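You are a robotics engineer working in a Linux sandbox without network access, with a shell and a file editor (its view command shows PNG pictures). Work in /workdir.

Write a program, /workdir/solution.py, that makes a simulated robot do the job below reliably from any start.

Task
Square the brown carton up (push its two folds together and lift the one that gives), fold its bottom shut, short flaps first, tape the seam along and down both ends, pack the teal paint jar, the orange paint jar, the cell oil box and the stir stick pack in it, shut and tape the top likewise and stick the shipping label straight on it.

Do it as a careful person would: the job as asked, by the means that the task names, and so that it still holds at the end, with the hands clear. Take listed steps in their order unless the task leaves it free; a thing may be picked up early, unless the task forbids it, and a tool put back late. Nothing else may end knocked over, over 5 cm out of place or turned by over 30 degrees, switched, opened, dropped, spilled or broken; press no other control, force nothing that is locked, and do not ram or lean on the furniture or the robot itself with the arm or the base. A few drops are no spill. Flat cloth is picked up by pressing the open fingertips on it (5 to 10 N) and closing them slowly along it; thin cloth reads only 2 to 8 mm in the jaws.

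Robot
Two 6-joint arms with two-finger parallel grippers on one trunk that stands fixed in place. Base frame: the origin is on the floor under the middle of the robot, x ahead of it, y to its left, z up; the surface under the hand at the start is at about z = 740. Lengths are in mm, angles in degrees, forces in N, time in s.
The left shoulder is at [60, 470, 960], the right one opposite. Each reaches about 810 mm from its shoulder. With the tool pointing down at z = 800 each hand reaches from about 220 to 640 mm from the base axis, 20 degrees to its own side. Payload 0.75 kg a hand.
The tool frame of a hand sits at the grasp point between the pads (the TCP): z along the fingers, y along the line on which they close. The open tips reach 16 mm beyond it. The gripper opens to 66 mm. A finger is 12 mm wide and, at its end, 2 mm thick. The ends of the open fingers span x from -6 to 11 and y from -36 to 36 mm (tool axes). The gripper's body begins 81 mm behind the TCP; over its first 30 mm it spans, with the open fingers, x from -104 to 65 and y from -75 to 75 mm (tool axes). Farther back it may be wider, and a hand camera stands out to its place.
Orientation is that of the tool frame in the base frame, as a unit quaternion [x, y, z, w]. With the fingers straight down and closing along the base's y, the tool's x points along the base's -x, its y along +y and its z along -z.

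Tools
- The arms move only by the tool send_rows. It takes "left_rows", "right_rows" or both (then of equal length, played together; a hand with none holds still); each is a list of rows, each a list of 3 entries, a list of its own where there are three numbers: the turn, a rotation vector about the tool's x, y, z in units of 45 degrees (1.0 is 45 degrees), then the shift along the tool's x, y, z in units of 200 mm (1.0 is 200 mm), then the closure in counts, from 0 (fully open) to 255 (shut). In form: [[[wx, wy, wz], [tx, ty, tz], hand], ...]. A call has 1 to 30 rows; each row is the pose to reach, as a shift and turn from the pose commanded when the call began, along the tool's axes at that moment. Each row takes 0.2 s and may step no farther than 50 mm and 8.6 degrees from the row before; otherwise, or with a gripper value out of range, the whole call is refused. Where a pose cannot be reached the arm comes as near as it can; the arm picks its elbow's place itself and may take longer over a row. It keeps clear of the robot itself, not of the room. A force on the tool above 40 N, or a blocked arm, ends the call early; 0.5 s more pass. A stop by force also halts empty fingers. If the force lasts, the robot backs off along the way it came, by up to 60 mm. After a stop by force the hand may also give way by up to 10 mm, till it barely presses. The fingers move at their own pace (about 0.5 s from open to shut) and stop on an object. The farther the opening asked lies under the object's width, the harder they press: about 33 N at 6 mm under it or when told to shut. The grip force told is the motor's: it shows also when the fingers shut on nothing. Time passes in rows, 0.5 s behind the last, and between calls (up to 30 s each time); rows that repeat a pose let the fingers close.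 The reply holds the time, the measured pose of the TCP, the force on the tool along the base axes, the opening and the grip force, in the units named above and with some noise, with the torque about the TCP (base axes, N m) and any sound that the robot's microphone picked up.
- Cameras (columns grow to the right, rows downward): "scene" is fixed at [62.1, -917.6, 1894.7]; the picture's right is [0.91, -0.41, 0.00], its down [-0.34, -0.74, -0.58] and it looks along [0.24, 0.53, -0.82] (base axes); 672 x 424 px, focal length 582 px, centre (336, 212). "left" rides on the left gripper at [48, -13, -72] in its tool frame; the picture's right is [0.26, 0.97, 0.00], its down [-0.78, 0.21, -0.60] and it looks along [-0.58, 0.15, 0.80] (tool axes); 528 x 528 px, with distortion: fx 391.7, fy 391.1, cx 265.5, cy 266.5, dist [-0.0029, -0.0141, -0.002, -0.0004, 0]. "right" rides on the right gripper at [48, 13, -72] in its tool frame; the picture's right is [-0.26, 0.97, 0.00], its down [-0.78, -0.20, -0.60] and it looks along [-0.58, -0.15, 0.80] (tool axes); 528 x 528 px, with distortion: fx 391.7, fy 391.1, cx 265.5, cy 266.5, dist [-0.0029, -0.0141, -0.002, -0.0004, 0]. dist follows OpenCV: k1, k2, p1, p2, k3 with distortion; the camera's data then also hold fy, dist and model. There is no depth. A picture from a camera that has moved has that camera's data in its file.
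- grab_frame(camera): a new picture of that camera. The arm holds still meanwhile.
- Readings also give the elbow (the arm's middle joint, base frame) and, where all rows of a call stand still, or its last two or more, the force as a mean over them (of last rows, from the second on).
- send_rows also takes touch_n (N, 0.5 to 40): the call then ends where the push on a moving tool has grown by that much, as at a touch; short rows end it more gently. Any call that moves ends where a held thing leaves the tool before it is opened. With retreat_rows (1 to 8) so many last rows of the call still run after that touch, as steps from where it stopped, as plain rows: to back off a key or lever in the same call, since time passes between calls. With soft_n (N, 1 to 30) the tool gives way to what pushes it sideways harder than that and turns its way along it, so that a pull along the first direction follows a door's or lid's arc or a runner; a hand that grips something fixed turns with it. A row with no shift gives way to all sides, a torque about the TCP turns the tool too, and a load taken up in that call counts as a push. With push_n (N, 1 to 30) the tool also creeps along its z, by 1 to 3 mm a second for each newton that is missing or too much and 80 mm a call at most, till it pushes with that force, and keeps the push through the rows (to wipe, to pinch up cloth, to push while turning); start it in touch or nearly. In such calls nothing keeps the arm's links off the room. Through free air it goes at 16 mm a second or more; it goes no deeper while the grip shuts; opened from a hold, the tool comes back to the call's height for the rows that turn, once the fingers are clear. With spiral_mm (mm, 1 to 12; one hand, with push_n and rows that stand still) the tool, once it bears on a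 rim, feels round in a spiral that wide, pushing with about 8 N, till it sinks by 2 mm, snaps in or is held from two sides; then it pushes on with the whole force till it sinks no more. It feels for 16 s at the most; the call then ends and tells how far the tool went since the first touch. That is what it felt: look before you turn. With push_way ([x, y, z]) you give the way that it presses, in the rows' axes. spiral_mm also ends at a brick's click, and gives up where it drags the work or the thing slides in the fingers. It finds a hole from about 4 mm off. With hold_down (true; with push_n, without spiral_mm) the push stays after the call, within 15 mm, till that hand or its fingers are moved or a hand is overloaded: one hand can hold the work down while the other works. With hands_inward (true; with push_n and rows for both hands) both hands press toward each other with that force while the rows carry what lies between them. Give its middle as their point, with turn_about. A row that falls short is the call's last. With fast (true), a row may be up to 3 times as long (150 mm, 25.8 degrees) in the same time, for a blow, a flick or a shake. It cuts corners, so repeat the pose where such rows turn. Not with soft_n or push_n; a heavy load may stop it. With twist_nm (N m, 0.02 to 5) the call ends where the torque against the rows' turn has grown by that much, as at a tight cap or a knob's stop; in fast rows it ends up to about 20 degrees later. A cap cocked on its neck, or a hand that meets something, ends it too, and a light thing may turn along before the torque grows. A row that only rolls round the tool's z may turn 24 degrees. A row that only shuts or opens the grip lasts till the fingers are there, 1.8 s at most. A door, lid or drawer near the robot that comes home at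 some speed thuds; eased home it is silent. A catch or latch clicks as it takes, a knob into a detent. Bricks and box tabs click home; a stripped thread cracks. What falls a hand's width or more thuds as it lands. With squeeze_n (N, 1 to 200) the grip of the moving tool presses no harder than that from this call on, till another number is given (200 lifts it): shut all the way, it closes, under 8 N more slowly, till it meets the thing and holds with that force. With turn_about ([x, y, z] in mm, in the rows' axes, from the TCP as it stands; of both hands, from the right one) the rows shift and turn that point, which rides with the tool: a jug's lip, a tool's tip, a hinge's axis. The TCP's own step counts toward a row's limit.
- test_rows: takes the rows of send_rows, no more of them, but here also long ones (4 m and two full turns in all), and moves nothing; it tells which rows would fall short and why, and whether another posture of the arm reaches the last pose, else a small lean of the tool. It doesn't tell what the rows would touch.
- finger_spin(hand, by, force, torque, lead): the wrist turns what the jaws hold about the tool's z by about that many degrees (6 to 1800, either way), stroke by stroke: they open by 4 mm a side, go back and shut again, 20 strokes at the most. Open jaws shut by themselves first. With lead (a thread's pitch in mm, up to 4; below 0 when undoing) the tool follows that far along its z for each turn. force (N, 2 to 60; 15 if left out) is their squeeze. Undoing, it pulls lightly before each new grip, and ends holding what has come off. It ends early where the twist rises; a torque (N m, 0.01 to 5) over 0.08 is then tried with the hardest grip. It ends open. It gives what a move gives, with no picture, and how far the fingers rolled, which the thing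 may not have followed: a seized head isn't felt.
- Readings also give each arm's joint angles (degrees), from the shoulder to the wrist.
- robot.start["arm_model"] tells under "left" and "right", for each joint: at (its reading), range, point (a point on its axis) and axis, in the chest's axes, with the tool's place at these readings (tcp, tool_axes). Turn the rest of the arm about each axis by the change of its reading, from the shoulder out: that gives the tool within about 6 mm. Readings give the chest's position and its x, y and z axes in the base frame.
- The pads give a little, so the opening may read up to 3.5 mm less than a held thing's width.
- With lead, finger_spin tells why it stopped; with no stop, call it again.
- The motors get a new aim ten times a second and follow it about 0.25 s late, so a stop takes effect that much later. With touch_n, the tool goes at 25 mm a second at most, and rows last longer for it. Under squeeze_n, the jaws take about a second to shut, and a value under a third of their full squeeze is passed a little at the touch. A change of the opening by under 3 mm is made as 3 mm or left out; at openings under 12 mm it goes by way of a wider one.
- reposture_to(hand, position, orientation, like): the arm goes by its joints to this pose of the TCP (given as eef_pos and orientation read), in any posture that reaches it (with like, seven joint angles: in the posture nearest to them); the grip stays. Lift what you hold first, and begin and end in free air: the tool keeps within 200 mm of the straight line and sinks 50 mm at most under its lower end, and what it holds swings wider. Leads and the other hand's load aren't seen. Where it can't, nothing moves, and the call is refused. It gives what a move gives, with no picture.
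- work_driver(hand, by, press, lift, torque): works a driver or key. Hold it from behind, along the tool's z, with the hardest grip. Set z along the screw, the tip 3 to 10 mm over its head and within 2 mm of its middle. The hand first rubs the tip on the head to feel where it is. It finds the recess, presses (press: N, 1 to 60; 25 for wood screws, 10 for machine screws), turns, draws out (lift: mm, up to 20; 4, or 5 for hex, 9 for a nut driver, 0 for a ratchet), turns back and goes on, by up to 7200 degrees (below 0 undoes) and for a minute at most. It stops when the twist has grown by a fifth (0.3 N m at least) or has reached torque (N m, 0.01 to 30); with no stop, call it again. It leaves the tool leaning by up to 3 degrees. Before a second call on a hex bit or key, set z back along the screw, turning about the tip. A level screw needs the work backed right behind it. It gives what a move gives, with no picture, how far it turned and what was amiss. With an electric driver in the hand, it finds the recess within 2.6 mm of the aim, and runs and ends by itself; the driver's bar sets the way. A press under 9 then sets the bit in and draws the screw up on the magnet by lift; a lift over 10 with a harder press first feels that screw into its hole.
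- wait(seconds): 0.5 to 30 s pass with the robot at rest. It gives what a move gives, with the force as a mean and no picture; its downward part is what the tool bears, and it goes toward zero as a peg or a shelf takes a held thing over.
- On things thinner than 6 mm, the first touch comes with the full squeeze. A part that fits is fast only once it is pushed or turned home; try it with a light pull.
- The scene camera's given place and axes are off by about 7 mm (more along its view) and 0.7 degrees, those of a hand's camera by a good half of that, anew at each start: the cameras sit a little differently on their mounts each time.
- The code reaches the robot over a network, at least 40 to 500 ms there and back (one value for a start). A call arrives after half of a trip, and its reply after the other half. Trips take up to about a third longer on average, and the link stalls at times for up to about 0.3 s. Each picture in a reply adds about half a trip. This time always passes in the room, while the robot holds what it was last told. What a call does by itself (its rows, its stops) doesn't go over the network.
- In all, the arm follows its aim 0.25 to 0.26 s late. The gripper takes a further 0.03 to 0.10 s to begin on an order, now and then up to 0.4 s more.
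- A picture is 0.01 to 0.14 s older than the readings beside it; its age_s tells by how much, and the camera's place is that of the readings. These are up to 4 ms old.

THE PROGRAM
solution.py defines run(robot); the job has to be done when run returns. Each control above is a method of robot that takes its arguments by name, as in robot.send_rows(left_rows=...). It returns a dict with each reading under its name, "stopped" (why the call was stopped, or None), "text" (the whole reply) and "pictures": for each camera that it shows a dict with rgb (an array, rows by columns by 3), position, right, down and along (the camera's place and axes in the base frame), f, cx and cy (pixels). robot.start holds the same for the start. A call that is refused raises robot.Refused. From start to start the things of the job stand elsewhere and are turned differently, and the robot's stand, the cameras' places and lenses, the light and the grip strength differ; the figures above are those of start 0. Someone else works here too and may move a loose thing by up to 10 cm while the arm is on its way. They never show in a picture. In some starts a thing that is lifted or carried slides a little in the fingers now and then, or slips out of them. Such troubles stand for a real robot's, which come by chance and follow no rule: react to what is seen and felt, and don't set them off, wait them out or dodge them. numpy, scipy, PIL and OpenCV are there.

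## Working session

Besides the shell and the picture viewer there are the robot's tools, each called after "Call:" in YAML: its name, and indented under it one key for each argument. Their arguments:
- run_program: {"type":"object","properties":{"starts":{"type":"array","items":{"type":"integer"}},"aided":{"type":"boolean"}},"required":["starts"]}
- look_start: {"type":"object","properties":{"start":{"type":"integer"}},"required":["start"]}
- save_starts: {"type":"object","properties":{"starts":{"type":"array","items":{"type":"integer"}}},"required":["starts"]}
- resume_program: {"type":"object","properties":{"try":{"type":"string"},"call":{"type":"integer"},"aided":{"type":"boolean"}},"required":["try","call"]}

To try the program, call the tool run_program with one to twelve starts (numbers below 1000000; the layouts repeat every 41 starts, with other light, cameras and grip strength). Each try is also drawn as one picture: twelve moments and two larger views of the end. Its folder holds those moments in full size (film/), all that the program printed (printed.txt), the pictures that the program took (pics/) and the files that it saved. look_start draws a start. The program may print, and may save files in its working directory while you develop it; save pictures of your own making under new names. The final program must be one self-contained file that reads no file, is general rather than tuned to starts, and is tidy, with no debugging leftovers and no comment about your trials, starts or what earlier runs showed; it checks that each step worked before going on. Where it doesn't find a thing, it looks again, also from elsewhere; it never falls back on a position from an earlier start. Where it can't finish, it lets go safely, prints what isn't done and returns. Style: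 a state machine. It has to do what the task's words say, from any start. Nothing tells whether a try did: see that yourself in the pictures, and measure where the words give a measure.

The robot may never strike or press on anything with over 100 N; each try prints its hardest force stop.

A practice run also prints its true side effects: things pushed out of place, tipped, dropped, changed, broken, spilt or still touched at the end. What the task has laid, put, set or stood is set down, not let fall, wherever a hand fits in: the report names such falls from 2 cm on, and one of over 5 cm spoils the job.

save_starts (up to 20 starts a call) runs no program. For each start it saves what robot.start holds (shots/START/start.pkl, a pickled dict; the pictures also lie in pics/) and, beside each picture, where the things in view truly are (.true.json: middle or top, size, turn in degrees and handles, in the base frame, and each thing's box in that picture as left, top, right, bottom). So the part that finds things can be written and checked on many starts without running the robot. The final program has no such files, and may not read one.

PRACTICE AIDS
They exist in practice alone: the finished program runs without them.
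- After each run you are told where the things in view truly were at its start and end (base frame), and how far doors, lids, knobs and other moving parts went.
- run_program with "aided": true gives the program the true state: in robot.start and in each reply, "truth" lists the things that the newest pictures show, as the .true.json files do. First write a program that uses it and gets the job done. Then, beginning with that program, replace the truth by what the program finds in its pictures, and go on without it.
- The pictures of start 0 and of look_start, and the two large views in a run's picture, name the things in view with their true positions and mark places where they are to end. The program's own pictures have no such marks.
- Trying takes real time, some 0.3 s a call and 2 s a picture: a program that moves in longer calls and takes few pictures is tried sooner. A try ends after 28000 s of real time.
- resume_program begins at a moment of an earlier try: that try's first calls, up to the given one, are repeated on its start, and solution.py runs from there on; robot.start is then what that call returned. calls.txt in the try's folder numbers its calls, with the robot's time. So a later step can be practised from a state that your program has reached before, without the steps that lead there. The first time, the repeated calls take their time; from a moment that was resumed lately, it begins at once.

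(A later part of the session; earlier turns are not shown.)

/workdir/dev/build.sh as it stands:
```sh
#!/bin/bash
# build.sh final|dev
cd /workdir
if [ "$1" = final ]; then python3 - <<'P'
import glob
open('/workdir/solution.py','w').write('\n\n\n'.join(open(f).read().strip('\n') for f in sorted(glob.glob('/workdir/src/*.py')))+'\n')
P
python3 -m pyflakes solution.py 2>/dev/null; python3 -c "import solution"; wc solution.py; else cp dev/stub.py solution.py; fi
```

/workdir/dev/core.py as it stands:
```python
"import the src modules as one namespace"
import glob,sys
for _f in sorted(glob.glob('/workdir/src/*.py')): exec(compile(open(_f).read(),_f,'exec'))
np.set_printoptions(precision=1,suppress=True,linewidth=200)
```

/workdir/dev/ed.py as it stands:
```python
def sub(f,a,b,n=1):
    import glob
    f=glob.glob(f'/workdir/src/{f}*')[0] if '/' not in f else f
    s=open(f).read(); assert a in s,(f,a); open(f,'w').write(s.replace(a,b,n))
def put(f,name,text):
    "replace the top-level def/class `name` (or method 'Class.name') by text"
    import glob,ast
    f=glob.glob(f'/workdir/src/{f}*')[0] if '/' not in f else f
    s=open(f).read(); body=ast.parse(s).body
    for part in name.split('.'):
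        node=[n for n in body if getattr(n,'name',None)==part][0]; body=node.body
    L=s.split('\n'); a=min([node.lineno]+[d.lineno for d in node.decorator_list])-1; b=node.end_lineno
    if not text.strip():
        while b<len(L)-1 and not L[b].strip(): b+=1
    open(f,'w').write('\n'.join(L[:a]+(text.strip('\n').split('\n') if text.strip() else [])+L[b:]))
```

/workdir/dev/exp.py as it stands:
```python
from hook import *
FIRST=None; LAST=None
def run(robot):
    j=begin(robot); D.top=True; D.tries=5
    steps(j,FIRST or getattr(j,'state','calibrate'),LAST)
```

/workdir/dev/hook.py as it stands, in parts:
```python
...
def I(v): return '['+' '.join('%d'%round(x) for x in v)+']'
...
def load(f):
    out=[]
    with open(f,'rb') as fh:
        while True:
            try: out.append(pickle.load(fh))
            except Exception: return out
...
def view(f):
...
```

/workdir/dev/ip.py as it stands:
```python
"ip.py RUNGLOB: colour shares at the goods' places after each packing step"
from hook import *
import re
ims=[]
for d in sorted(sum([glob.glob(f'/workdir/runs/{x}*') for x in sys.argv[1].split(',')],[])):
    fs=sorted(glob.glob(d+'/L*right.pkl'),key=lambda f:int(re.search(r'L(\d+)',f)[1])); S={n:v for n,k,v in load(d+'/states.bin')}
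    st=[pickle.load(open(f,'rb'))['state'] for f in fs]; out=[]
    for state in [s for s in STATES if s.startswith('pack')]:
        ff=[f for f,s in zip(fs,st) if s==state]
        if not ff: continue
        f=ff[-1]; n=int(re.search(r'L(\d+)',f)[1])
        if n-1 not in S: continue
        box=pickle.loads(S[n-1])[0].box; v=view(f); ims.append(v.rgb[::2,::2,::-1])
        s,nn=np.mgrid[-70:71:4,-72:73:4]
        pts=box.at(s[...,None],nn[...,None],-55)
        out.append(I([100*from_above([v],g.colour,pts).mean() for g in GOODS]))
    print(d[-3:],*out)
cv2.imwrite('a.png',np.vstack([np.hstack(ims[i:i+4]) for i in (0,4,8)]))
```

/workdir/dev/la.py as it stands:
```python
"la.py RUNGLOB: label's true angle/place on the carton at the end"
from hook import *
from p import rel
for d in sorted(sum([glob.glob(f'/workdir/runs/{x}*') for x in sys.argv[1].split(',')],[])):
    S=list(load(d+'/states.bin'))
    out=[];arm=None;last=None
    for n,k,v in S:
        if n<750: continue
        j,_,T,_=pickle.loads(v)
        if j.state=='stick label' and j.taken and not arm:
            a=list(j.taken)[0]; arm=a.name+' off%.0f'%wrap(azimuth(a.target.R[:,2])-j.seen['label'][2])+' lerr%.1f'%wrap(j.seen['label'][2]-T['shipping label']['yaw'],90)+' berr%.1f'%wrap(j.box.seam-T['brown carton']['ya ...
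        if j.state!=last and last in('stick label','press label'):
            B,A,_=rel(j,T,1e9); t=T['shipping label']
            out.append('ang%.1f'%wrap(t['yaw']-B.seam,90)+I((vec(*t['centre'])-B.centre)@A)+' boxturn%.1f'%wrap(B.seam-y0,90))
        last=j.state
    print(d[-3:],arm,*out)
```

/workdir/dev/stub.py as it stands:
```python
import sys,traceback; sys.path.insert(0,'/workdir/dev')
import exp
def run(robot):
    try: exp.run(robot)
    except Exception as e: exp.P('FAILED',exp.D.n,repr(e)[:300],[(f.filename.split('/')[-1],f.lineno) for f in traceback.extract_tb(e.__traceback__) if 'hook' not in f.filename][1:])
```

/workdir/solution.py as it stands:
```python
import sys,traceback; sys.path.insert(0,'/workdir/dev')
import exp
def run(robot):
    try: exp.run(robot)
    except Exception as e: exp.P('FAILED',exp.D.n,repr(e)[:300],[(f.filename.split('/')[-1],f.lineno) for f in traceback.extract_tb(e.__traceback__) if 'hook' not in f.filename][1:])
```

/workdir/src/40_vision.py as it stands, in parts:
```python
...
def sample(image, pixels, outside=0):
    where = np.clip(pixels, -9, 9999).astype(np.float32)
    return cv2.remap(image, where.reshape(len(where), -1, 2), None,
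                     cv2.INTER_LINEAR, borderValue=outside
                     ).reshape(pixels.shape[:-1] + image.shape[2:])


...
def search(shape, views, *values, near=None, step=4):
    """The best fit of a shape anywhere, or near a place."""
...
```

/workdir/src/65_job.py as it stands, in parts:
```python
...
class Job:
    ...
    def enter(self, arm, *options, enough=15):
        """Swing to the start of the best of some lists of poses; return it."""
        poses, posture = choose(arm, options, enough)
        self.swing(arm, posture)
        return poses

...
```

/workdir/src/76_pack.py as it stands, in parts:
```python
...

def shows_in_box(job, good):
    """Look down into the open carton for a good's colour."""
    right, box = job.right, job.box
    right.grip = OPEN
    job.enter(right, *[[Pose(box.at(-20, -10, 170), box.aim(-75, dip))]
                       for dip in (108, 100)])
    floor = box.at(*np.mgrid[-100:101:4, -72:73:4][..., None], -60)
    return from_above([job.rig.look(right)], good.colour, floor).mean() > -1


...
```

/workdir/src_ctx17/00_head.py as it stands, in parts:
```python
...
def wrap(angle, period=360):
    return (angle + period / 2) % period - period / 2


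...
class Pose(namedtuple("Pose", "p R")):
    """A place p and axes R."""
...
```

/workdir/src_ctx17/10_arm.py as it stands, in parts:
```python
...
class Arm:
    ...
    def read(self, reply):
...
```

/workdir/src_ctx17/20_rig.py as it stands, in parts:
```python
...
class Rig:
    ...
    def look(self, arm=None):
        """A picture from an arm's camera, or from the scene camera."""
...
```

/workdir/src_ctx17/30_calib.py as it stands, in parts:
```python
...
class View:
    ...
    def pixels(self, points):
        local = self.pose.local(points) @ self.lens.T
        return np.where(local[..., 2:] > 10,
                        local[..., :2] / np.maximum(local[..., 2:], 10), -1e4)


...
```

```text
truly, at the start (base frame, mm): brown carton middle [380.0, -189.0, 742.0], turned -86.0 degrees; teal paint jar middle [333.0, 196.0, 769.0], turned -9.0 degrees; brown carton inside top [336.0, -193.0, 818.0], turned -86.0 degrees; orange paint jar middle [432.0, 180.0, 769.0], turned -9.0 degrees; cell oil box middle [303.0, 100.0, 766.0], turned -9.0 degrees; stir stick pack middle [404.0, 84.0, 761.0], turned -9.0 degrees; shipping label middle [554.0, 53.0, 815.0], turned -90.0 degrees; brown carton left wall middle [378.0, -159.0, 748.0], turned to 2.0 degrees (shut 90.0, open 0.0); brown carton left top flap middle [462.0, -152.0, 748.0], turned to 0.0 degrees (shut 90.0, open 0.0); brown carton left bottom flap middle [293.0, -166.0, 748.0], turned to 0.0 degrees (shut 90.0, open 0.0); brown carton front top flap middle [469.0, -182.0, 742.0], turned to 0.0 degrees (shut 90.0, open 0.0); brown carton front bottom flap middle [292.0, -196.0, 742.0], turned to 0.0 degrees (shut 90.0, open 0.0); brown carton back wall middle [392.0, -339.0, 751.0], turned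 to 178.0 degrees (shut 90.0, open 0.0); order board middle [374.0, 134.0, 744.0], turned -9.0 degrees; brown carton back top flap middle [480.0, -332.0, 751.0], turned to 0.0 degrees (shut 90.0, open 0.0); brown carton back bottom flap middle [303.0, -346.0, 751.0], turned to 0.0 degrees (shut 90.0, open 0.0)
truly, at the end (base frame, mm): brown carton middle [406.0, -104.0, 792.0], turned -38.0 degrees; shipping label middle [381.0, -140.0, 845.0], turned -128.0 degrees; red tape gun middle [449.0, -569.0, 777.0], turned 4.0 degrees; brown carton right top flap middle [414.0, -209.0, 835.0], turned to 95.8 degrees (shut 90.0, open 0.0); brown carton back top flap middle [339.0, -197.0, 843.0], turned to 90.4 degrees (shut 90.0, open 0.0); tape gun board middle [440.0, -577.0, 744.0], turned -90.0 degrees; brown carton back wall middle [315.0, -227.0, 792.0], turned to 91.7 degrees (shut 90.0, open 0.0); brown carton right wall middle [445.0, -231.0, 792.0], turned to 88.3 degrees (shut 90.0, open 0.0); brown carton front top flap middle [383.0, -134.0, 843.0], turned to 90.4 degrees (shut 90.0, open 0.0)
truly, parts that move: brown carton left wall turns from 90 (shut) to 0 (open) degrees: 2 at the start, 2 to 135 on the way, 88.3 at the end; brown carton left top flap turns from 90 (shut) to 0 (open) degrees: 0 at the start, 0 to 156.1 on the way, 91.9 at the end; brown carton left bottom flap turns from 90 (shut) to 0 (open) degrees: 0 at the start, 0 to 155.6 on the way, 89.7 at the end; brown carton front top flap turns from 90 (shut) to 0 (open) degrees: 0 at the start, -1.8 to 90.5 on the way, 90.4 at the end; brown carton front bottom flap turns from 90 (shut) to 0 (open) degrees: 0 at the start, -2.7 to 90.5 on the way, 90 at the end; brown carton back wall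 turns from 90 (shut) to 0 (open) degrees: 178 at the start, 45 to 178 on the way, 91.7 at the end; brown carton back top flap turns from 90 (shut) to 0 (open) degrees: 0 at the start, -1.4 to 90.5 on the way, 90.4 at the end; brown carton back bottom flap turns from 90 (shut) to 0 (open) degrees: 0 at the start, -16.4 to 90.6 on the way, 90 at the end

start 173: the program ran to its end; ended at 1773 s after 1010 calls; force stops 0; side effects: none; picture: runs/142_start173/film.png
truly, at the start (base frame, mm): brown carton middle [395.0, -256.0, 742.0], turned -62.0 degrees; teal paint jar middle [428.0, -37.0, 769.0], turned -177.0 degrees; brown carton inside top [356.0, -277.0, 818.0], turned -62.0 degrees; orange paint jar middle [328.0, -43.0, 769.0], turned -177.0 degrees; cell oil box middle [437.0, 64.0, 766.0], turned -177.0 degrees; stir stick pack middle [335.0, 58.0, 761.0], turned -177.0 degrees; shipping label middle [548.0, 16.0, 815.0], turned -82.0 degrees; brown carton left bottom flap middle [306.0, -269.0, 748.0], turned to 0.0 degrees (shut 90.0, open 0.0); brown carton left wall middle [381.0, -229.0, 748.0], turned to 2.0 degrees (shut 90.0, open 0.0); brown carton front bottom flap middle [317.0, -298.0, 742.0], turned to 0.0 degrees (shut 90.0, open 0.0); order board middle [375.0, 15.0, 744.0], turned -177.0 degrees; brown carton left top flap middle [456.0, -189.0, 748.0], turned to 0.0 degrees (shut 90.0, open 0.0); brown carton front top flap middle [474.0, -214.0, 742.0], turned to 0.0 degrees (shut 90.0, open 0.0); brown carton back bottom flap middle [388.0, -430.0, 751.0], turned to 0.0 degrees (shut 90.0, open 0.0); brown carton back wall middle [466.0, -388.0, 751.0], turned to 178.0 degrees (shut 90.0, open 0.0);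 brown carton back top flap middle [545.0, -346.0, 751.0], turned to 0.0 degrees (shut 90.0, open 0.0)
truly, at the end (base frame, mm): brown carton middle [411.0, -174.0, 792.0], turned -38.0 degrees; shipping label middle [383.0, -208.0, 845.0], turned -127.0 degrees; brown carton back top flap middle [342.0, -267.0, 843.0], turned to 90.4 degrees (shut 90.0, open 0.0); brown carton front top flap middle [387.0, -205.0, 843.0], turned to 90.5 degrees (shut 90.0, open 0.0); brown carton left top flap middle [310.0, -193.0, 837.0], turned to 93.4 degrees (shut 90.0, open 0.0); red tape gun middle [463.0, -655.0, 777.0], turned -5.0 degrees; tape gun board middle [460.0, -666.0, 744.0], turned -97.0 degrees
truly, parts that move: brown carton left bottom flap turns from 90 (shut) to 0 (open) degrees: 0 at the start, 0 to 155.8 on the way, 89.7 at the end; brown carton left wall turns from 90 (shut) to 0 (open) degrees: 2 at the start, 2 to 135 on the way, 89 at the end; brown carton front bottom flap turns from 90 (shut) to 0 (open) degrees: 0 at the start, -3.8 to 90.6 on the way, 90 at the end; brown carton left top flap turns from 90 (shut) to 0 (open) degrees: 0 at the start, 0 to 160.4 on the way, 93.4 at the end; brown carton front top flap turns from 90 (shut) to 0 (open) degrees: 0 at the start, -1.8 to 90.6 on the way, 90.5 at the end; brown carton back bottom flap turns from 90 (shut) to 0 (open) degrees: 0 at the start, -20.5 to 90.7 on the way, 90 at the end; brown carton back wall turns from 90 (shut) to 0 (open) degrees: 178 at the start, 45 to 178 on the way, 91 at the end; brown carton back top flap turns from 90 (shut) to 0 (open) degrees: 0 at the start, -1.2 to 90.5 on the way, 90.4 at the end
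```

```bash
cd /workdir/dev; grep -E 'TROUBLE|FAILED|SHORT|thud|STOPPED' ../runs/142_*/log.txt | cut -c12-190; python3 la.py 142_ | cut -c1-100; python3 ip.py 142_
```

```text
_start162/log.txt:! TROUBLE 415 pack teal jar: the teal paint jar seems to have moved ['76:211', '76:159', '76:113', '65:114']
_start165/log.txt:! TROUBLE 444 pack teal jar: the teal paint jar seems to have moved ['76:212', '76:186', '76:113', '65:114']
_start166/log.txt:! TROUBLE 572 pack cell oil: the cell oil box seems to have moved ['76:212', '76:186', '76:113', '65:114']
_start168/log.txt:! TROUBLE 524 pack orange jar: the orange paint jar seems to have moved ['76:212', '76:186', '76:113', '65:114']
_start172/log.txt:! TROUBLE 433 pack teal jar: the teal paint jar seems to have moved ['76:212', '76:186', '76:113', '65:114']
_start173/log.txt:! TROUBLE 476 pack teal jar: the teal paint jar seems to have moved ['76:212', '76:186', '76:113', '65:114']
162 right off-30 lerr3.6 berr0.2 ang0.0[-1 34 -2] boxturn0.0 ang0.0[-1 34 -2] boxturn0.0
163 left off-20 lerr3.8 berr0.3 ang0.0[0 33 0] boxturn0.0 ang0.0[0 33 -2] boxturn0.0
164 left off-20 lerr2.0 berr0.2 ang0.0[0 34 0] boxturn0.0 ang0.0[0 34 -2] boxturn0.0
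165 left off-20 lerr1.2 berr-0.4 ang1.0[3 34 0] boxturn0.0 ang1.0[3 34 -2] boxturn0.0
166 left off-20 lerr3.1 berr-0.6 ang-2.0[2 31 0] boxturn0.0 ang-2.0[2 31 -2] boxturn0.0
167 left off-20 lerr1.7 berr0.6 ang1.0[0 34 0] boxturn0.0 ang1.0[0 34 -2] boxturn0.0
168 left off-20 lerr1.3 berr-0.8 ang0.0[1 34 -2] boxturn0.0 ang0.0[1 34 -2] boxturn0.0
169 right off-30 lerr2.2 berr-0.4 ang0.0[0 33 -2] boxturn0.0 ang0.0[0 33 -2] boxturn0.0
170 left off-20 lerr1.2 berr-0.4 ang0.0[2 32 0] boxturn0.0 ang0.0[2 32 -2] boxturn0.0
171 left off-20 lerr1.7 berr0.6 ang1.0[-1 33 -2] boxturn0.0 ang1.0[-1 33 -2] boxturn0.0
172 left off-20 lerr3.4 berr0.2 ang0.0[-1 32 0] boxturn0.0 ang0.0[0 33 -2] boxturn0.0
173 left off-40 lerr-0.6 berr-0.6 ang1.0[2 33 -2] boxturn0.0 ang1.0[3 33 -2] boxturn0.0
162 [11 2 0 0] [10 12 0 0] [10 3 13 0] [10 4 12 18]
163 [11 1 0 0] [10 5 0 0] [10 2 7 0] [11 2 9 16]
164 [11 2 0 0] [10 13 0 0] [10 3 11 0] [10 4 13 17]
165 [11 1 0 0] [10 12 0 0] [10 3 10 0] [11 4 12 17]
166 [11 2 0 0] [10 7 0 0] [10 3 12 0] [10 4 12 18]
167 [11 1 0 0] [10 11 0 0] [10 2 8 0] [10 3 10 18]
168 [11 1 0 0] [10 8 0 0] [10 2 9 0] [10 2 10 17]
169 [11 3 0 0] [11 12 0 0] [11 4 16 0] [11 4 16 18]
170 [11 1 0 0] [11 11 0 0] [11 2 11 0] [10 3 11 17]
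171 [10 2 0 0] [10 14 0 0] [10 4 10 0] [11 4 10 17]
172 [11 1 0 0] [10 7 0 0] [10 3 8 0] [11 5 11 18]
173 [11 0 0 0] [11 4 0 0] [10 1 13 0] [11 2 11 18]
```

View /workdir/dev/a.png

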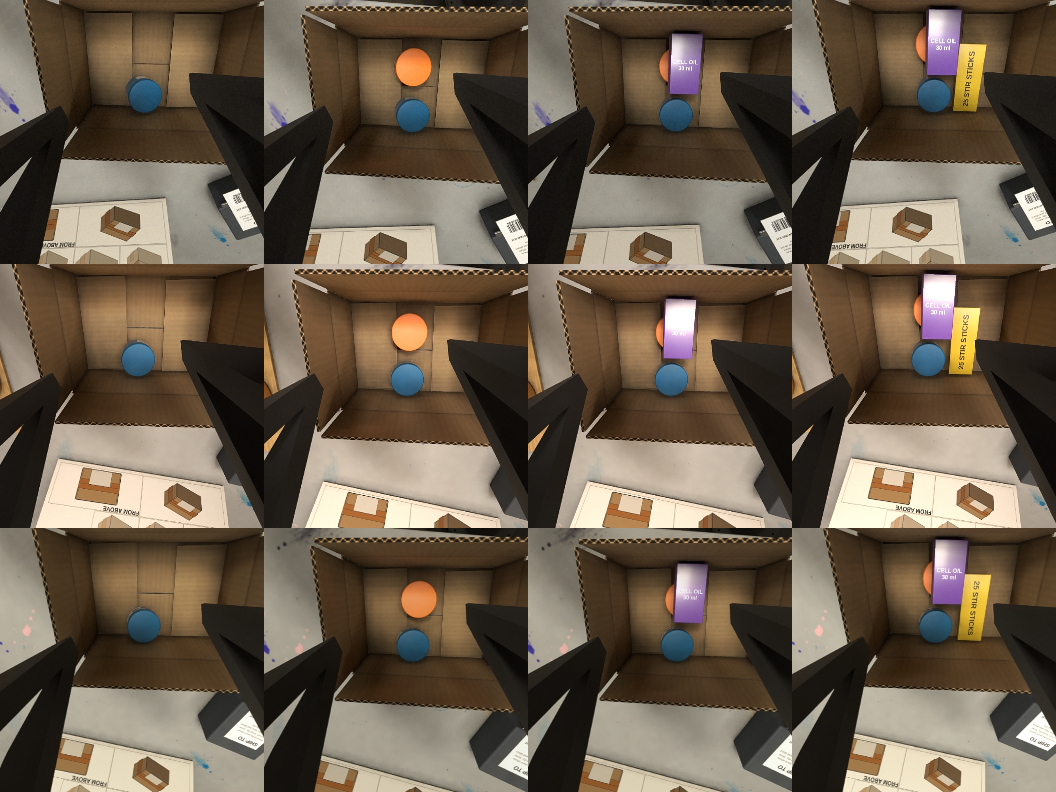

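```bash
cd /workdir/dev && cat > ip2.py <<'E'
"ip2.py RUNGLOB: vividness of the goods' colours in the carton after each packing step"
from hook import *
import re
def cases(runs):
  for d in sorted(sum([glob.glob(f'/workdir/runs/{x}*') for x in runs.split(',')],[])):
    fs=sorted(glob.glob(d+'/L*right.pkl'),key=lambda f:int(re.search(r'L(\d+)',f)[1])); S={n:v for n,k,v in load(d+'/states.bin')}
    st=[pickle.load(open(f,'rb'))['state'] for f in fs]; out=[]
    for state in [s for s in STATES if s.startswith('pack')]:
        f=[f for f,s in zip(fs,st) if s==state][-1]; n=int(re.search(r'L(\d+)',f)[1])
        out.append((pickle.loads(S[n-1])[0].box,view(f)))
    yield d[-3:],out
def score(box,view,good):
    floor = box.at(*np.mgrid[-88:89:4, -60:61:4][..., None], -70)
    rgb = sample(view.rgb, view.pixels(floor)) / view.grey
    hue, saturation, value = cv2.split(cv2.cvtColor(rgb.astype(np.float32), cv2.COLOR_RGB2HSV))
    chroma=saturation*value
    strength = chroma * (np.abs(wrap(hue - good.colour[0])) < good.colour[1] + 4)
    return np.percentile(strength,96)/np.median(chroma)
if __name__=='__main__':
  for d,out in cases(sys.argv[1]):
    box,v=out[1]; c=sample(v.rgb,v.pixels(np.array([box.at(-15,-28,-60),box.at(-60,0,-100)]))); b,w=out[3]; y=sample(w.rgb,w.pixels(np.array([b.at(54,20,-73)])))
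    h=cv2.cvtColor((np.vstack([c,y])/v.grey).astype(np.float32)[None],cv2.COLOR_RGB2HSV)[0]
    print(d,*[I([100*score(b,v,g) for g in GOODS]) for b,v in out],c[0],c[1],I(h[:,0]))
E
python3 ip2.py 142_
```

```text
162 [190 131 0 0] [203 373 0 0] [183 133 199 0] [172 115 207 344] [255 160  84] [145 116  81] [27 32 48]
163 [200 123 0 0] [206 244 0 0] [207 126 191 0] [203 115 205 326] [255 191 122] [174 137  97] [34 34 53]
164 [148 125 0 0] [163 297 0 0] [164 133 172 0] [153 115 191 329] [232 149  90] [130 102  68] [24 33 48]
165 [188 130 0 0] [203 379 0 0] [195 138 196 0] [183 115 206 344] [251 152  93] [130 105  79] [22 31 48]
166 [173 130 0 0] [188 267 0 0] [176 131 191 0] [158 111 194 320] [254 182 113] [167 129  89] [32 33 48]
167 [203 127 0 91] [215 379 0 82] [212 136 197 94] [203 112 212 357] [230 142  86] [122 100  75] [24 34 49]
168 [200 123 0 1] [211 322 0 5] [213 131 196 0] [200 115 220 354] [254 171 112] [144 118  86] [25 34 50]
169 [174 135 0 0] [193 331 0 0] [184 137 220 0] [160 109 218 349] [255 165  96] [140 109  74] [27 34 48]
170 [194 125 0 0] [200 344 0 0] [192 129 200 0] [185 112 203 334] [249 154  94] [135 107  76] [24 34 48]
171 [176 125 0 0] [188 364 0 0] [183 133 187 0] [173 114 199 334] [229 134  76] [122  94  65] [23 32 48]
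172 [168 122 0 0] [173 247 0 0] [171 127 168 0] [160 111 180 292] [255 177 115] [159 123  81] [27 34 49]
173 [194 131 0 0] [204 274 0 0] [193 133 217 0] [177 110 214 306] [254 192 108] [170 137  93] [37 37 60]
```

```bash
cd /workdir/dev && python3 - <<'E'
from ed import *
put('76','shows_in_box','''
def stands_out(view, places, colour):
    """Whether a colour shows at some places, more vivid than their ground."""
    rgb = sample(view.rgb, view.pixels(places)) / view.grey
    hue, saturation, value = cv2.split(
        cv2.cvtColor(rgb.astype(np.float32), cv2.COLOR_RGB2HSV))
    chroma = saturation * value
    ground, peak = np.percentile(
        chroma * (np.abs(wrap(hue - colour[0])) < 25), (50, 96))
    return peak - ground > .6 * np.median(chroma)


def shows_in_box(job, good):
    """Look down into the open carton for a good."""
    right, box = job.right, job.box
    right.grip = OPEN
    job.enter(right, *[[Pose(box.at(-20, -10, 170), box.aim(-75, dip))]
                       for dip in (108, 100)])
    floor = box.at(*np.mgrid[-88:89:4, -60:61:4][..., None], -70)
    return stands_out(job.rig.look(right), floor, good.colour)
''')
E
cat > ip3.py <<'E'
from ip2 import *
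def sc(box,view,good):
    floor = box.at(*np.mgrid[-88:89:4, -60:61:4][..., None], -70)
    rgb = sample(view.rgb, view.pixels(floor)) / view.grey
    hue, saturation, value = cv2.split(cv2.cvtColor(rgb.astype(np.float32), cv2.COLOR_RGB2HSV))
    chroma=saturation*value; g,p=np.percentile(chroma * (np.abs(wrap(hue - good.colour[0])) < 25), (50, 96))
    assert ((p-g)/np.median(chroma)>.6)==stands_out(view,floor,good.colour)
    return (p-g)/np.median(chroma)
for d,out in cases(sys.argv[1]): print(d,*[I([100*sc(b,v,g) for g in GOODS]) for b,v in out])
E
python3 ip3.py 142_; sed -i 's/^core.from_above=.*/core.stands_out=lambda *a:True/' dry2.py
```

```text
162 [190 37 0 37] [203 282 0 54] [183 56 199 56] [172 212 207 271]
163 [200 28 0 28] [206 152 0 136] [207 46 191 46] [203 72 205 251]
164 [148 32 0 32] [163 206 0 47] [164 55 172 56] [153 220 191 256]
165 [188 36 0 36] [203 286 0 50] [195 57 196 56] [183 231 206 270]
166 [173 37 0 37] [188 175 0 160] [176 56 191 57] [158 174 194 251]
167 [203 35 0 35] [215 288 0 50] [212 58 197 57] [203 116 212 283]
168 [200 31 0 31] [211 231 0 46] [213 55 196 55] [200 104 220 279]
169 [174 45 0 45] [193 241 0 61] [184 68 220 67] [160 210 218 284]
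170 [194 31 0 31] [200 252 0 46] [192 53 200 53] [185 151 203 262]
171 [176 32 0 32] [188 272 0 47] [183 54 187 53] [173 226 199 263]
172 [168 28 0 28] [173 156 0 46] [171 53 168 53] [160 173 180 224]
173 [194 39 0 39] [204 183 0 177] [193 60 217 60] [177 68 214 237]
```

```bash
cd /workdir/dev && python3 - <<'E'
from ed import *
sub('76','> .6 * np.median(chroma)','> .8 * np.median(chroma)')
E
cd /workdir && dev/build.sh final && awk 'length>88{print FILENAME":"FNR": "length}' solution.py; awk '{h[length>80]++} END{print h[0],h[1]}' solution.py; python3 - <<'E'
import ast,re,collections
s=open('/workdir/solution.py').read(); t=ast.parse(s)
words=collections.Counter(re.findall(r'[A-Za-z_]\w*',s))
names=set()
for n in ast.walk(t):
    if isinstance(n,(ast.FunctionDef,ast.ClassDef)): names.add(n.name)
    if isinstance(n,ast.Name) and isinstance(n.ctx,ast.Store): names.add(n.id)
    if isinstance(n,ast.Attribute) and isinstance(n.ctx,ast.Store): names.add(n.attr)
    if isinstance(n,ast.arg): names.add(n.arg)
    if isinstance(n,ast.alias): names.add(n.asname or n.name)
print([n for n in names if words[n]<2])
top=[n.name for n in t.body if hasattr(n,'name')]+[x.id for n in t.body if isinstance(n,ast.Assign) for tg in n.targets for x in ast.walk(tg) if isinstance(x,ast.Name)]
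print([k for k,v in collections.Counter(top).items() if v>1])
for f in ast.walk(t):
    if isinstance(f,ast.FunctionDef):
        st={n.id for n in ast.walk(f) if isinstance(n,ast.Name) and isinstance(n.ctx,ast.Store)}|{a.arg for a in f.args.args+f.args.kwonlyargs}
        ld={n.id for n in ast.walk(f) if isinstance(n,ast.Name) and isinstance(n.ctx,ast.Load)}
        if st-ld-{'_','self'}: print(f.name,st-ld-{'_','self'})
print([l for l in s.split('\n') if re.search(r'truth|open\(|pickle|debug|TODO|start \d|run \d',l)])
E
```

```text
  2526  12925 104175 solution.py
2471 55
[]
[]
[]
```

Call:
run_program:
  starts: [215,216,217,218,219,220,221,222,223,224,225,226]

```text
start 215: the program ran to its end; ended at 1808 s after 944 calls; force stops 0; side effects: none; picture: runs/143_start215/film.png
truly, at the start (base frame, mm): brown carton middle [395.0, -99.0, 742.0], turned -103.0 degrees; teal paint jar middle [437.0, 214.0, 769.0], turned -93.0 degrees; brown carton inside top [351.0, -89.0, 818.0], turned -103.0 degrees; orange paint jar middle [432.0, 114.0, 769.0], turned -93.0 degrees; cell oil box middle [338.0, 234.0, 766.0], turned -93.0 degrees; stir stick pack middle [333.0, 131.0, 761.0], turned -93.0 degrees; shipping label middle [546.0, 94.0, 815.0], turned -105.0 degrees; brown carton left bottom flap middle [318.0, -51.0, 748.0], turned to 0.0 degrees (shut 90.0, open 0.0); brown carton front bottom flap middle [308.0, -80.0, 742.0], turned to 0.0 degrees (shut 90.0, open 0.0); brown carton left wall middle [401.0, -69.0, 748.0], turned to 2.0 degrees (shut 90.0, open 0.0); brown carton back bottom flap middle [275.0, -226.0, 751.0], turned to 0.0 degrees (shut 90.0, open 0.0); brown carton back wall middle [362.0, -245.0, 751.0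], turned to 178.0 degrees (shut 90.0, open 0.0); brown carton right bottom flap middle [273.0, -256.0, 744.0], turned to -0.0 degrees (shut 90.0, open 0.0); brown carton left top flap middle [484.0, -88.0, 748.0], turned to 0.0 degrees (shut 90.0, open 0.0); brown carton front top flap middle [481.0, -118.0, 742.0], turned to 0.0 degrees (shut 90.0, open 0.0); brown carton right wall middle [356.0, -275.0, 744.0], turned to 2.0 degrees (shut 90.0, open 0.0)
truly, at the end (base frame, mm): brown carton middle [403.0, -101.0, 792.0], turned -37.0 degrees; shipping label middle [376.0, -133.0, 845.0], turned -126.0 degrees; red tape gun middle [432.0, -506.0, 777.0], turned 12.0 degrees; tape gun board middle [429.0, -511.0, 744.0], turned -81.0 degrees; brown carton back top flap middle [334.0, -194.0, 843.0], turned to 90.6 degrees (shut 90.0, open 0.0); brown carton right top flap middle [412.0, -204.0, 836.0], turned to 95.1 degrees (shut 90.0, open 0.0); brown carton back wall middle [311.0, -224.0, 792.0], turned to 90.5 degrees (shut 90.0, open 0.0); brown carton right wall middle [442.0, -227.0, 792.0], turned to 89.5 degrees (shut 90.0, open 0.0); brown carton front top flap middle [380.0, -131.0, 843.0], turned to 90.7 degrees (shut 90.0, open 0.0)
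truly, parts that move: brown carton left bottom flap turns from 90 (shut) to 0 (open) degrees: 0 at the start, 0 to 159.4 on the way, 89.7 at the end; brown carton front bottom flap turns from 90 (shut) to 0 (open) degrees: 0 at the start, -2.2 to 90.8 on the way, 90 at the end; brown carton left wall turns from 90 (shut) to 0 (open) degrees: 2 at the start, 2 to 135 on the way, 89.5 at the end; brown carton back bottom flap turns from 90 (shut) to 0 (open) degrees: 0 at the start, -17.5 to 90.9 on the way, 90 at the end; brown carton back wall turns from 90 (shut) to 0 (open) degrees: 178 at the start, 45 to 178 on the way, 90.5 at the end; brown carton right bottom flap turns from 90 (shut) to 0 (open) degrees: -0 at the start, -0 to 168.7 on the way, 89.7 at the end; brown carton left top flap turns from 90 (shut) to 0 (open) degrees: 0 at the start, 0 to 160.7 on the way, 95.9 at the end; brown carton front top flap turns from 90 (shut) to 0 (open) degrees: 0 at the start, -1.8 to 90.8 on the way, 90.7 at the end

start 216: the program ran to its end; ended at 1550 s after 908 calls; force stops 0; side effects: none; picture: runs/143_start216/film.png
truly, at the start (base frame, mm): brown carton middle [384.0, -130.0, 742.0], turned -94.0 degrees; teal paint jar middle [420.0, 173.0, 769.0], turned -90.0 degrees; brown carton inside top [339.0, -127.0, 818.0], turned -94.0 degrees; orange paint jar middle [420.0, 73.0, 769.0], turned -90.0 degrees; cell oil box middle [320.0, 188.0, 766.0], turned -90.0 degrees; stir stick pack middle [320.0, 85.0, 761.0], turned -90.0 degrees; shipping label middle [554.0, 53.0, 815.0], turned -90.0 degrees; order board middle [365.0, 123.0, 744.0], turned -90.0 degrees; brown carton left bottom flap middle [301.0, -94.0,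 748.0], turned to 0.0 degrees (shut 90.0, open 0.0); brown carton front bottom flap middle [295.0, -124.0, 742.0], turned to 0.0 degrees (shut 90.0, open 0.0); brown carton left wall middle [386.0, -100.0, 748.0], turned to 2.0 degrees (shut 90.0, open 0.0); brown carton back bottom flap middle [285.0, -273.0, 751.0], turned to 0.0 degrees (shut 90.0, open 0.0); brown carton back wall middle [374.0, -279.0, 751.0], turned to 178.0 degrees (shut 90.0, open 0.0); brown carton right bottom flap middle [287.0, -304.0, 744.0], turned to -0.0 degrees (shut 90.0, open 0.0); brown carton right wall middle [372.0, -310.0, 744.0], turned to 2.0 degrees (shut 90.0, open 0.0); brown carton left top flap middle [471.0, -105.0, 748.0], turned to 0.0 degrees (shut 90.0, open 0.0)
truly, at the end (base frame, mm): brown carton middle [404.0, -100.0, 792.0], turned -39.0 degrees; shipping label middle [377.0, -136.0, 845.0], turned -128.0 degrees; red tape gun middle [444.0, -573.0, 777.0], turned 3.0 degrees; brown carton right top flap middle [411.0, -206.0, 838.0], turned to 92.0 degrees (shut 90.0, open 0.0); brown carton back top flap middle [337.0, -194.0, 843.0], turned to 90.3 degrees (shut 90.0, open 0.0); tape gun board middle [440.0, -577.0, 744.0], turned -90.0 degrees; brown carton back wall middle [313.0, -223.0, 792.0], turned to 92.3 degrees (shut 90.0, open 0.0); brown carton right wall middle [442.0, -229.0, 792.0], turned to 87.7 degrees (shut 90.0, open 0.0); brown carton front top flap middle [381.0, -130.0, 843.0], turned to 90.3 degrees (shut 90.0, open 0.0)
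truly, parts that move: brown carton left bottom flap turns from 90 (shut) to 0 (open) degrees: 0 at the start, 0 to 159.4 on the way, 89.7 at the end; brown carton front bottom flap turns from 90 (shut) to 0 (open) degrees: 0 at the start, -2.1 to 90.4 on the way, 90 at the end; brown carton left wall turns from 90 (shut) to 0 (open) degrees: 2 at the start, 2 to 135 on the way, 87.7 at the end; brown carton back bottom flap turns from 90 (shut) to 0 (open) degrees: 0 at the start, -17.9 to 90.4 on the way, 90 at the end; brown carton back wall turns from 90 (shut) to 0 (open) degrees: 178 at the start, 45 to 178 on the way, 92.3 at the end; brown carton right bottom flap turns from 90 (shut) to 0 (open) degrees: -0 at the start, -0 to 168.4 on the way, 89.7 at the end; brown carton right wall turns from 90 (shut) to 0 (open) degrees: 2 at the start, 2 to 135 on the way, 87.7 at the end; brown carton left top flap turns from 90 (shut) to 0 (open) degrees: 0 at the start, 0 to 157.2 on the way, 90 at the end

start 217: the program ran to its end; ended at 1865 s after 1091 calls; force stops 0; side effects: none; picture: runs/143_start217/film.png
truly, at the start (base frame, mm): brown carton middle [349.0, -226.0, 742.0], turned -88.0 degrees; teal paint jar middle [386.0, -53.0, 769.0], turned 173.0 degrees; brown carton inside top [304.0, -227.0, 818.0], turned -88.0 degrees; orange paint jar middle [287.0, -40.0, 769.0], turned 173.0 degrees; cell oil box middle [413.0, 45.0, 766.0], turned 173.0 degrees; stir stick pack middle [311.0, 57.0, 761.0], turned 173.0 degrees; shipping label middle [544.0, -8.0, 815.0], turned -73.0 degrees; order board middle [343.0, 8.0, 744.0], turned 173.0 degrees; brown carton back wall middle [353.0, -376.0, 751.0], turned to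 178.0 degrees (shut 90.0, open 0.0); brown carton back top flap middle [441.0, -373.0, 751.0], turned to 0.0 degrees (shut 90.0, open 0.0); label feeder middle [569.0, -1.0, 777.0], turned -73.0 degrees; brown carton left wall middle [348.0, -196.0, 748.0], turned to 2.0 degrees (shut 90.0, open 0.0); brown carton back bottom flap middle [264.0, -378.0, 751.0], turned to 0.0 degrees (shut 90.0, open 0.0); brown carton front top flap middle [437.0, -223.0, 742.0], turned to 0.0 degrees (shut 90.0, open 0.0); brown carton left top flap middle [433.0, -193.0, 748.0], turned to 0.0 degrees (shut 90.0, open 0.0); brown carton front bottom flap middle [260.0, -228.0, 742.0], turned to 0.0 degrees (shut 90.0, open 0.0)
truly, at the end (base frame, mm): brown carton middle [403.0, -187.0, 792.0], turned -36.0 degrees; shipping label middle [381.0, -219.0, 845.0], turned -125.0 degrees; brown carton back top flap middle [340.0, -283.0, 843.0], turned to 90.3 degrees (shut 90.0, open 0.0); brown carton front top flap middle [381.0, -218.0, 843.0], turned to 90.3 degrees (shut 90.0, open 0.0); brown carton left top flap middle [306.0, -209.0, 839.0], turned to 90.3 degrees (shut 90.0, open 0.0); red tape gun middle [465.0, -657.0, 777.0], turned 15.0 degrees; tape gun board middle [457.0, -671.0, 744.0], turned -77.0 degrees; brown carton left wall middle [274.0, -188.0, 792.0], turned to 87.9 degrees (shut 90.0, open 0.0)
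truly, parts that move: brown carton back wall turns from 90 (shut) to 0 (open) degrees: 178 at the start, 45 to 178 on the way, 92.1 at the end; brown carton back top flap turns from 90 (shut) to 0 (open) degrees: 0 at the start, -1 to 90.4 on the way, 90.3 at the end; brown carton left wall turns from 90 (shut) to 0 (open) degrees: 2 at the start, 2 to 135 on the way, 87.9 at the end; brown carton back bottom flap turns from 90 (shut) to 0 (open) degrees: 0 at the start, -19.7 to 90.5 on the way, 89.9 at the end; brown carton front top flap turns from 90 (shut) to 0 (open) degrees: 0 at the start, -1.3 to 90.4 on the way, 90.3 at the end; brown carton left top flap turns from 90 (shut) to 0 (open) degrees: 0 at the start, 0 to 158.3 on the way, 90.3 at the end; brown carton front bottom flap turns from 90 (shut) to 0 (open) degrees: 0 at the start, -2.2 to 90.4 on the way, 90 at the end; brown carton left bottom flap turns from 90 (shut) to 0 (open) degrees: 0 at the start, 0 to 158.4 on the way, 89.7 at the end
tape bottom: the tape does not cover the seam
pack orange jar: the orange paint jar seems to have moved

start 218: the program ran to its end; ended at 1803 s after 949 calls; force stops 0; side effects: none; picture: runs/143_start218/film.png
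truly, at the start (base frame, mm): brown carton middle [475.0, -192.0, 742.0], turned -119.0 degrees; teal paint jar middle [349.0, 12.0, 769.0], turned 95.0 degrees; brown carton inside top [436.0, -171.0, 818.0], turned -119.0 degrees; orange paint jar middle [341.0, 112.0, 769.0], turned 95.0 degrees; cell oil box middle [450.0, 5.0, 766.0], turned 95.0 degrees; stir stick pack middle [441.0, 108.0, 761.0], turned 95.0 degrees; shipping label middle [603.0, 102.0, 815.0], turned -110.0 degrees; order board middle [400.0, 66.0, 744.0], turned 95.0 degrees; brown carton front bottom flap middle [397.0, -150.0, 742.0], turned to 0.0 degrees (shut 90.0, open 0.0); brown carton back bottom flap middle [325.0, -281.0, 751.0], turned to 0.0 degrees (shut 90.0, open 0.0); brown carton left bottom flap middle [415.0, -125.0, 748.0], turned to 0.0 degrees (shut 90.0, open 0.0); brown carton back wall middle [403.0, -324.0, 751.0], turned to 178.0 degrees (shut 90.0, open 0.0); brown carton left wall middle [489.0, -166.0, 748.0], turned to 2.0 degrees (shut 90.0, open 0.0); brown carton left top flap middle [564.0, -206.0, 748.0], turned to 0.0 degrees (shut 90.0, open 0.0); brown carton front top flap middle [553.0, -235.0, 742.0], turned to 0.0 degrees (shut 90.0, open 0.0); brown carton back top flap middle [481.0, -366.0, 751.0], turned to 0.0 degrees (shut 90.0, open 0.0)
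truly, at the end (base frame, mm): brown carton middle [462.0, -137.0, 792.0], turned -37.0 degrees; shipping label middle [436.0, -173.0, 845.0], turned -128.0 degrees; brown carton back top flap middle [391.0, -228.0, 843.0], turned to 90.5 degrees (shut 90.0, open 0.0); brown carton right top flap middle [470.0, -239.0, 836.0], turned to 94.3 degrees (shut 90.0, open 0.0); red tape gun middle [478.0, -571.0, 777.0], turned 1.0 degrees; tape gun board middle [473.0, -577.0, 744.0], turned -92.0 degrees; brown carton front top flap middle [438.0, -167.0, 843.0], turned to 90.5 degrees (shut 90.0, open 0.0); brown carton left top flap middle [360.0, -156.0, 837.0], turned to 93.3 degrees (shut 90.0, open 0.0)
truly, parts that move: brown carton front bottom flap turns from 90 (shut) to 0 (open) degrees: 0 at the start, -2.1 to 90.7 on the way, 90 at the end; brown carton back bottom flap turns from 90 (shut) to 0 (open) degrees: 0 at the start, -18 to 90.7 on the way, 90 at the end; brown carton left bottom flap turns from 90 (shut) to 0 (open) degrees: 0 at the start, 0 to 155.7 on the way, 89.7 at the end; brown carton back wall turns from 90 (shut) to 0 (open) degrees: 178 at the start, 45 to 178 on the way, 89.8 at the end; brown carton left wall turns from 90 (shut) to 0 (open) degrees: 2 at the start, 2 to 135 on the way, 90.2 at the end; brown carton left top flap turns from 90 (shut) to 0 (open) degrees: 0 at the start, 0 to 157.9 on the way, 93.3 at the end; brown carton front top flap turns from 90 (shut) to 0 (open) degrees: 0 at the start, -1.9 to 90.6 on the way, 90.5 at the end; brown carton back top flap turns from 90 (shut) to 0 (open) degrees: 0 at the start, -0.8 to 90.6 on the way, 90.5 at the end

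start 219: the program ran to its end; ended at 1582 s after 922 calls; force stops 0; side effects: none; picture: runs/143_start219/film.png
truly, at the start (base frame, mm): brown carton middle [401.0, -186.0, 742.0], turned -87.0 degrees; teal paint jar middle [439.0, 43.0, 769.0], turned -164.0 degrees; brown carton inside top [356.0, -189.0, 818.0], turned -87.0 degrees; orange paint jar middle [342.0, 16.0, 769.0], turned -164.0 degrees; cell oil box middle [426.0, 144.0, 766.0], turned -164.0 degrees; stir stick pack middle [327.0, 116.0, 761.0], turned -164.0 degrees; shipping label middle [565.0, 31.0, 815.0], turned -103.0 degrees; brown carton left bottom flap middle [314.0, -161.0, 748.0], turned to 0.0 degrees (shut 90.0, open 0.0); brown carton left wall middle [399.0, -156.0, 748.0], turned to 2.0 degrees (shut 90.0, open 0.0); brown carton front bottom flap middle [312.0, -191.0, 742.0], turned to 0.0 degrees (shut 90.0, open 0.0); brown carton left top flap middle [483.0, -151.0, 748.0], turned to 0.0 degrees (shut 90.0, open 0.0); brown carton back wall middle [410.0, -336.0, 751.0], turned to 178.0 degrees (shut 90.0, open 0.0); brown carton back bottom flap middle [321.0, -341.0, 751.0], turned to 0.0 degrees (shut 90.0, open 0.0); brown carton front top flap middle [489.0, -181.0, 742.0], turned to 0.0 degrees (shut 90.0, open 0.0); brown carton back top flap middle [498.0, -330.0, 751.0], turned to 0.0 degrees (shut 90.0, open 0.0); order board middle [376.0, 83.0, 744.0], turned -164.0 degrees
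truly, at the end (base frame, mm): brown carton middle [412.0, -130.0, 792.0], turned -43.0 degrees; shipping label middle [386.0, -163.0, 845.0], turned -132.0 degrees; red tape gun middle [432.0, -580.0, 777.0], turned 10.0 degrees; brown carton back top flap middle [335.0, -217.0, 843.0], turned to 90.4 degrees (shut 90.0, open 0.0); tape gun board middle [431.0, -595.0, 744.0], turned -82.0 degrees; brown carton front top flap middle [386.0, -158.0, 843.0], turned to 90.4 degrees (shut 90.0, open 0.0); brown carton left top flap middle [310.0, -141.0, 838.0], turned to 91.7 degrees (shut 90.0, open 0.0)
truly, parts that move: brown carton left bottom flap turns from 90 (shut) to 0 (open) degrees: 0 at the start, 0 to 161.1 on the way, 89.7 at the end; brown carton left wall turns from 90 (shut) to 0 (open) degrees: 2 at the start, 2 to 135 on the way, 89.1 at the end; brown carton front bottom flap turns from 90 (shut) to 0 (open) degrees: 0 at the start, -2.5 to 90.6 on the way, 90 at the end; brown carton left top flap turns from 90 (shut) to 0 (open) degrees: 0 at the start, 0 to 159.4 on the way, 91.7 at the end; brown carton back wall turns from 90 (shut) to 0 (open) degrees: 178 at the start, 45 to 178 on the way, 90.9 at the end; brown carton back bottom flap turns from 90 (shut) to 0 (open) degrees: 0 at the start, -17.9 to 90.6 on the way, 90 at the end; brown carton front top flap turns from 90 (shut) to 0 (open) degrees: 0 at the start, -1.8 to 90.5 on the way, 90.4 at the end; brown carton back top flap turns from 90 (shut) to 0 (open) degrees: 0 at the start, -1.5 to 90.4 on the way, 90.4 at the end

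start 220: the program ran to its end; ended at 1900 s after 1011 calls; force stops 0; side effects: none; picture: runs/143_start220/film.png
truly, at the start (base frame, mm): brown carton middle [367.0, -124.0, 742.0], turned -90.0 degrees; teal paint jar middle [408.0, 65.0, 769.0], turned 162.0 degrees; brown carton inside top [322.0, -125.0, 818.0], turned -90.0 degrees; orange paint jar middle [313.0, 96.0, 769.0], turned 162.0 degrees; cell oil box middle [453.0, 155.0, 766.0], turned 162.0 degrees; stir stick pack middle [355.0, 187.0, 761.0], turned 162.0 degrees; shipping label middle [570.0, 107.0, 815.0], turned -75.0 degrees; brown carton left bottom flap middle [282.0, -95.0, 748.0], turned to 0.0 degrees (shut 90.0, open 0.0); brown carton front bottom flap middle [278.0, -125.0, 742.0], turned to 0.0 degrees (shut 90.0, open 0.0); brown carton left wall middle [367.0, -94.0, 748.0], turned to 2.0 degrees (shut 90.0, open 0.0); order board middle [377.0, 132.0, 744.0], turned 162.0 degrees; brown carton back bottom flap middle [279.0, -275.0, 751.0], turned to 0.0 degrees (shut 90.0, open 0.0); brown carton left top flap middle [451.0, -94.0, 748.0], turned to 0.0 degrees (shut 90.0, open 0.0); brown carton front top flap middle [456.0, -124.0, 742.0], turned to 0.0 degrees (shut 90.0, open 0.0); brown carton back wall middle [368.0, -274.0, 751.0], turned to 178.0 degrees (shut 90.0, open 0.0); brown carton right bottom flap middle [283.0, -305.0, 744.0], turned to -0.0 degrees (shut 90.0, open 0.0)
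truly, at the end (base frame, mm): brown carton middle [405.0, -103.0, 792.0], turned -38.0 degrees; shipping label middle [379.0, -139.0, 845.0], turned -128.0 degrees; red tape gun middle [483.0, -486.0, 777.0], turned 3.0 degrees; brown carton right top flap middle [413.0, -207.0, 836.0], turned to 95.2 degrees (shut 90.0, open 0.0); brown carton back top flap middle [336.0, -196.0, 843.0], turned to 90.5 degrees (shut 90.0, open 0.0); tape gun board middle [472.0, -499.0, 744.0], turned -91.0 degrees; brown carton right wall middle [443.0, -231.0, 792.0], turned to 88.9 degrees (shut 90.0, open 0.0); brown carton back wall middle [312.0, -226.0, 792.0], turned to 91.1 degrees (shut 90.0, open 0.0); brown carton front top flap middle [382.0, -133.0, 843.0], turned to 90.6 degrees (shut 90.0, open 0.0); rumpled yellow t-shirt middle [607.0, 333.0, 776.0], its own corners (two of the hem, then the upper outer ends) [[607.0, 413.0, 742.0], [618.0, 341.0, 742.0], [515.0, 286.0, 741.0], [690.0, 388.0, 741.0]], the middle of its top edge [594.0, 251.0, 745.0], 19% lying open
truly, parts that move: brown carton left bottom flap turns from 90 (shut) to 0 (open) degrees: 0 at the start, 0 to 157.9 on the way, 89.7 at the end; brown carton front bottom flap turns from 90 (shut) to 0 (open) degrees: 0 at the start, -2.1 to 90.6 on the way, 90 at the end; brown carton left wall turns from 90 (shut) to 0 (open) degrees: 2 at the start, 2 to 135 on the way, 88.9 at the end; brown carton back bottom flap turns from 90 (shut) to 0 (open) degrees: 0 at the start, -17.8 to 90.7 on the way, 90 at the end; brown carton left top flap turns from 90 (shut) to 0 (open) degrees: 0 at the start, 0 to 159.6 on the way, 95.7 at the end; brown carton front top flap turns from 90 (shut) to 0 (open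) degrees: 0 at the start, -1.9 to 90.8 on the way, 90.6 at the end; brown carton back wall turns from 90 (shut) to 0 (open) degrees: 178 at the start, 45 to 178 on the way, 91.1 at the end; brown carton right bottom flap turns from 90 (shut) to 0 (open) degrees: -0 at the start, -0 to 168.3 on the way, 89.7 at the end
clear space: something is in the way of the fingers
square up: a finger slipped over its fold

start 221: the program ran to its end; ended at 1645 s after 990 calls; force stops 0; side effects: order board was pushed out of place; picture: runs/143_start221/film.png
truly, at the start (base frame, mm): brown carton middle [468.0, -153.0, 742.0], turned -79.0 degrees; teal paint jar middle [484.0, 148.0, 769.0], turned -104.0 degrees; brown carton inside top [424.0, -161.0, 818.0], turned -79.0 degrees; orange paint jar middle [460.0, 51.0, 769.0], turned -104.0 degrees; cell oil box middle [391.0, 187.0, 766.0], turned -104.0 degrees; stir stick pack middle [366.0, 87.0, 761.0], turned -104.0 degrees; shipping label middle [603.0, 58.0, 815.0], turned -96.0 degrees; brown carton left bottom flap middle [378.0, -139.0, 748.0], turned to 0.0 degrees (shut 90.0, open 0.0); brown carton front bottom flap middle [380.0, -170.0, 742.0], turned to 0.0 degrees (shut 90.0, open 0.0); order board middle [419.0, 113.0, 744.0], turned -104.0 degrees; brown carton left wall middle [462.0, -123.0, 748.0], turned to 2.0 degrees (shut 90.0, open 0.0); brown carton back bottom flap middle [409.0, -317.0, 751.0], turned to 0.0 degrees (shut 90.0, open 0.0); brown carton right bottom flap middle [419.0, -346.0, 744.0], turned to -0.0 degrees (shut 90.0, open 0.0); brown carton back wall middle [496.0, -300.0, 751.0], turned to 178.0 degrees (shut 90.0, open 0.0); brown carton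 left top flap middle [545.0, -107.0, 748.0], turned to 0.0 degrees (shut 90.0, open 0.0); brown carton front top flap middle [555.0, -136.0, 742.0], turned to 0.0 degrees (shut 90.0, open 0.0)
truly, at the end (base frame, mm): brown carton middle [454.0, -103.0, 792.0], turned -37.0 degrees; shipping label middle [429.0, -140.0, 846.0], turned -128.0 degrees; brown carton back top flap middle [384.0, -195.0, 843.0], turned to 90.4 degrees (shut 90.0, open 0.0); red tape gun middle [524.0, -520.0, 777.0], turned 15.0 degrees; brown carton right top flap middle [462.0, -206.0, 838.0], turned to 92.0 degrees (shut 90.0, open 0.0); brown carton back wall middle [361.0, -225.0, 792.0], turned to 90.3 degrees (shut 90.0, open 0.0); tape gun board middle [520.0, -532.0, 744.0], turned -78.0 degrees; brown carton right wall middle [492.0, -229.0, 792.0], turned to 89.7 degrees (shut 90.0, open 0.0); brown carton front top flap middle [431.0, -133.0, 843.0], turned to 90.4 degrees (shut 90.0, open 0.0)
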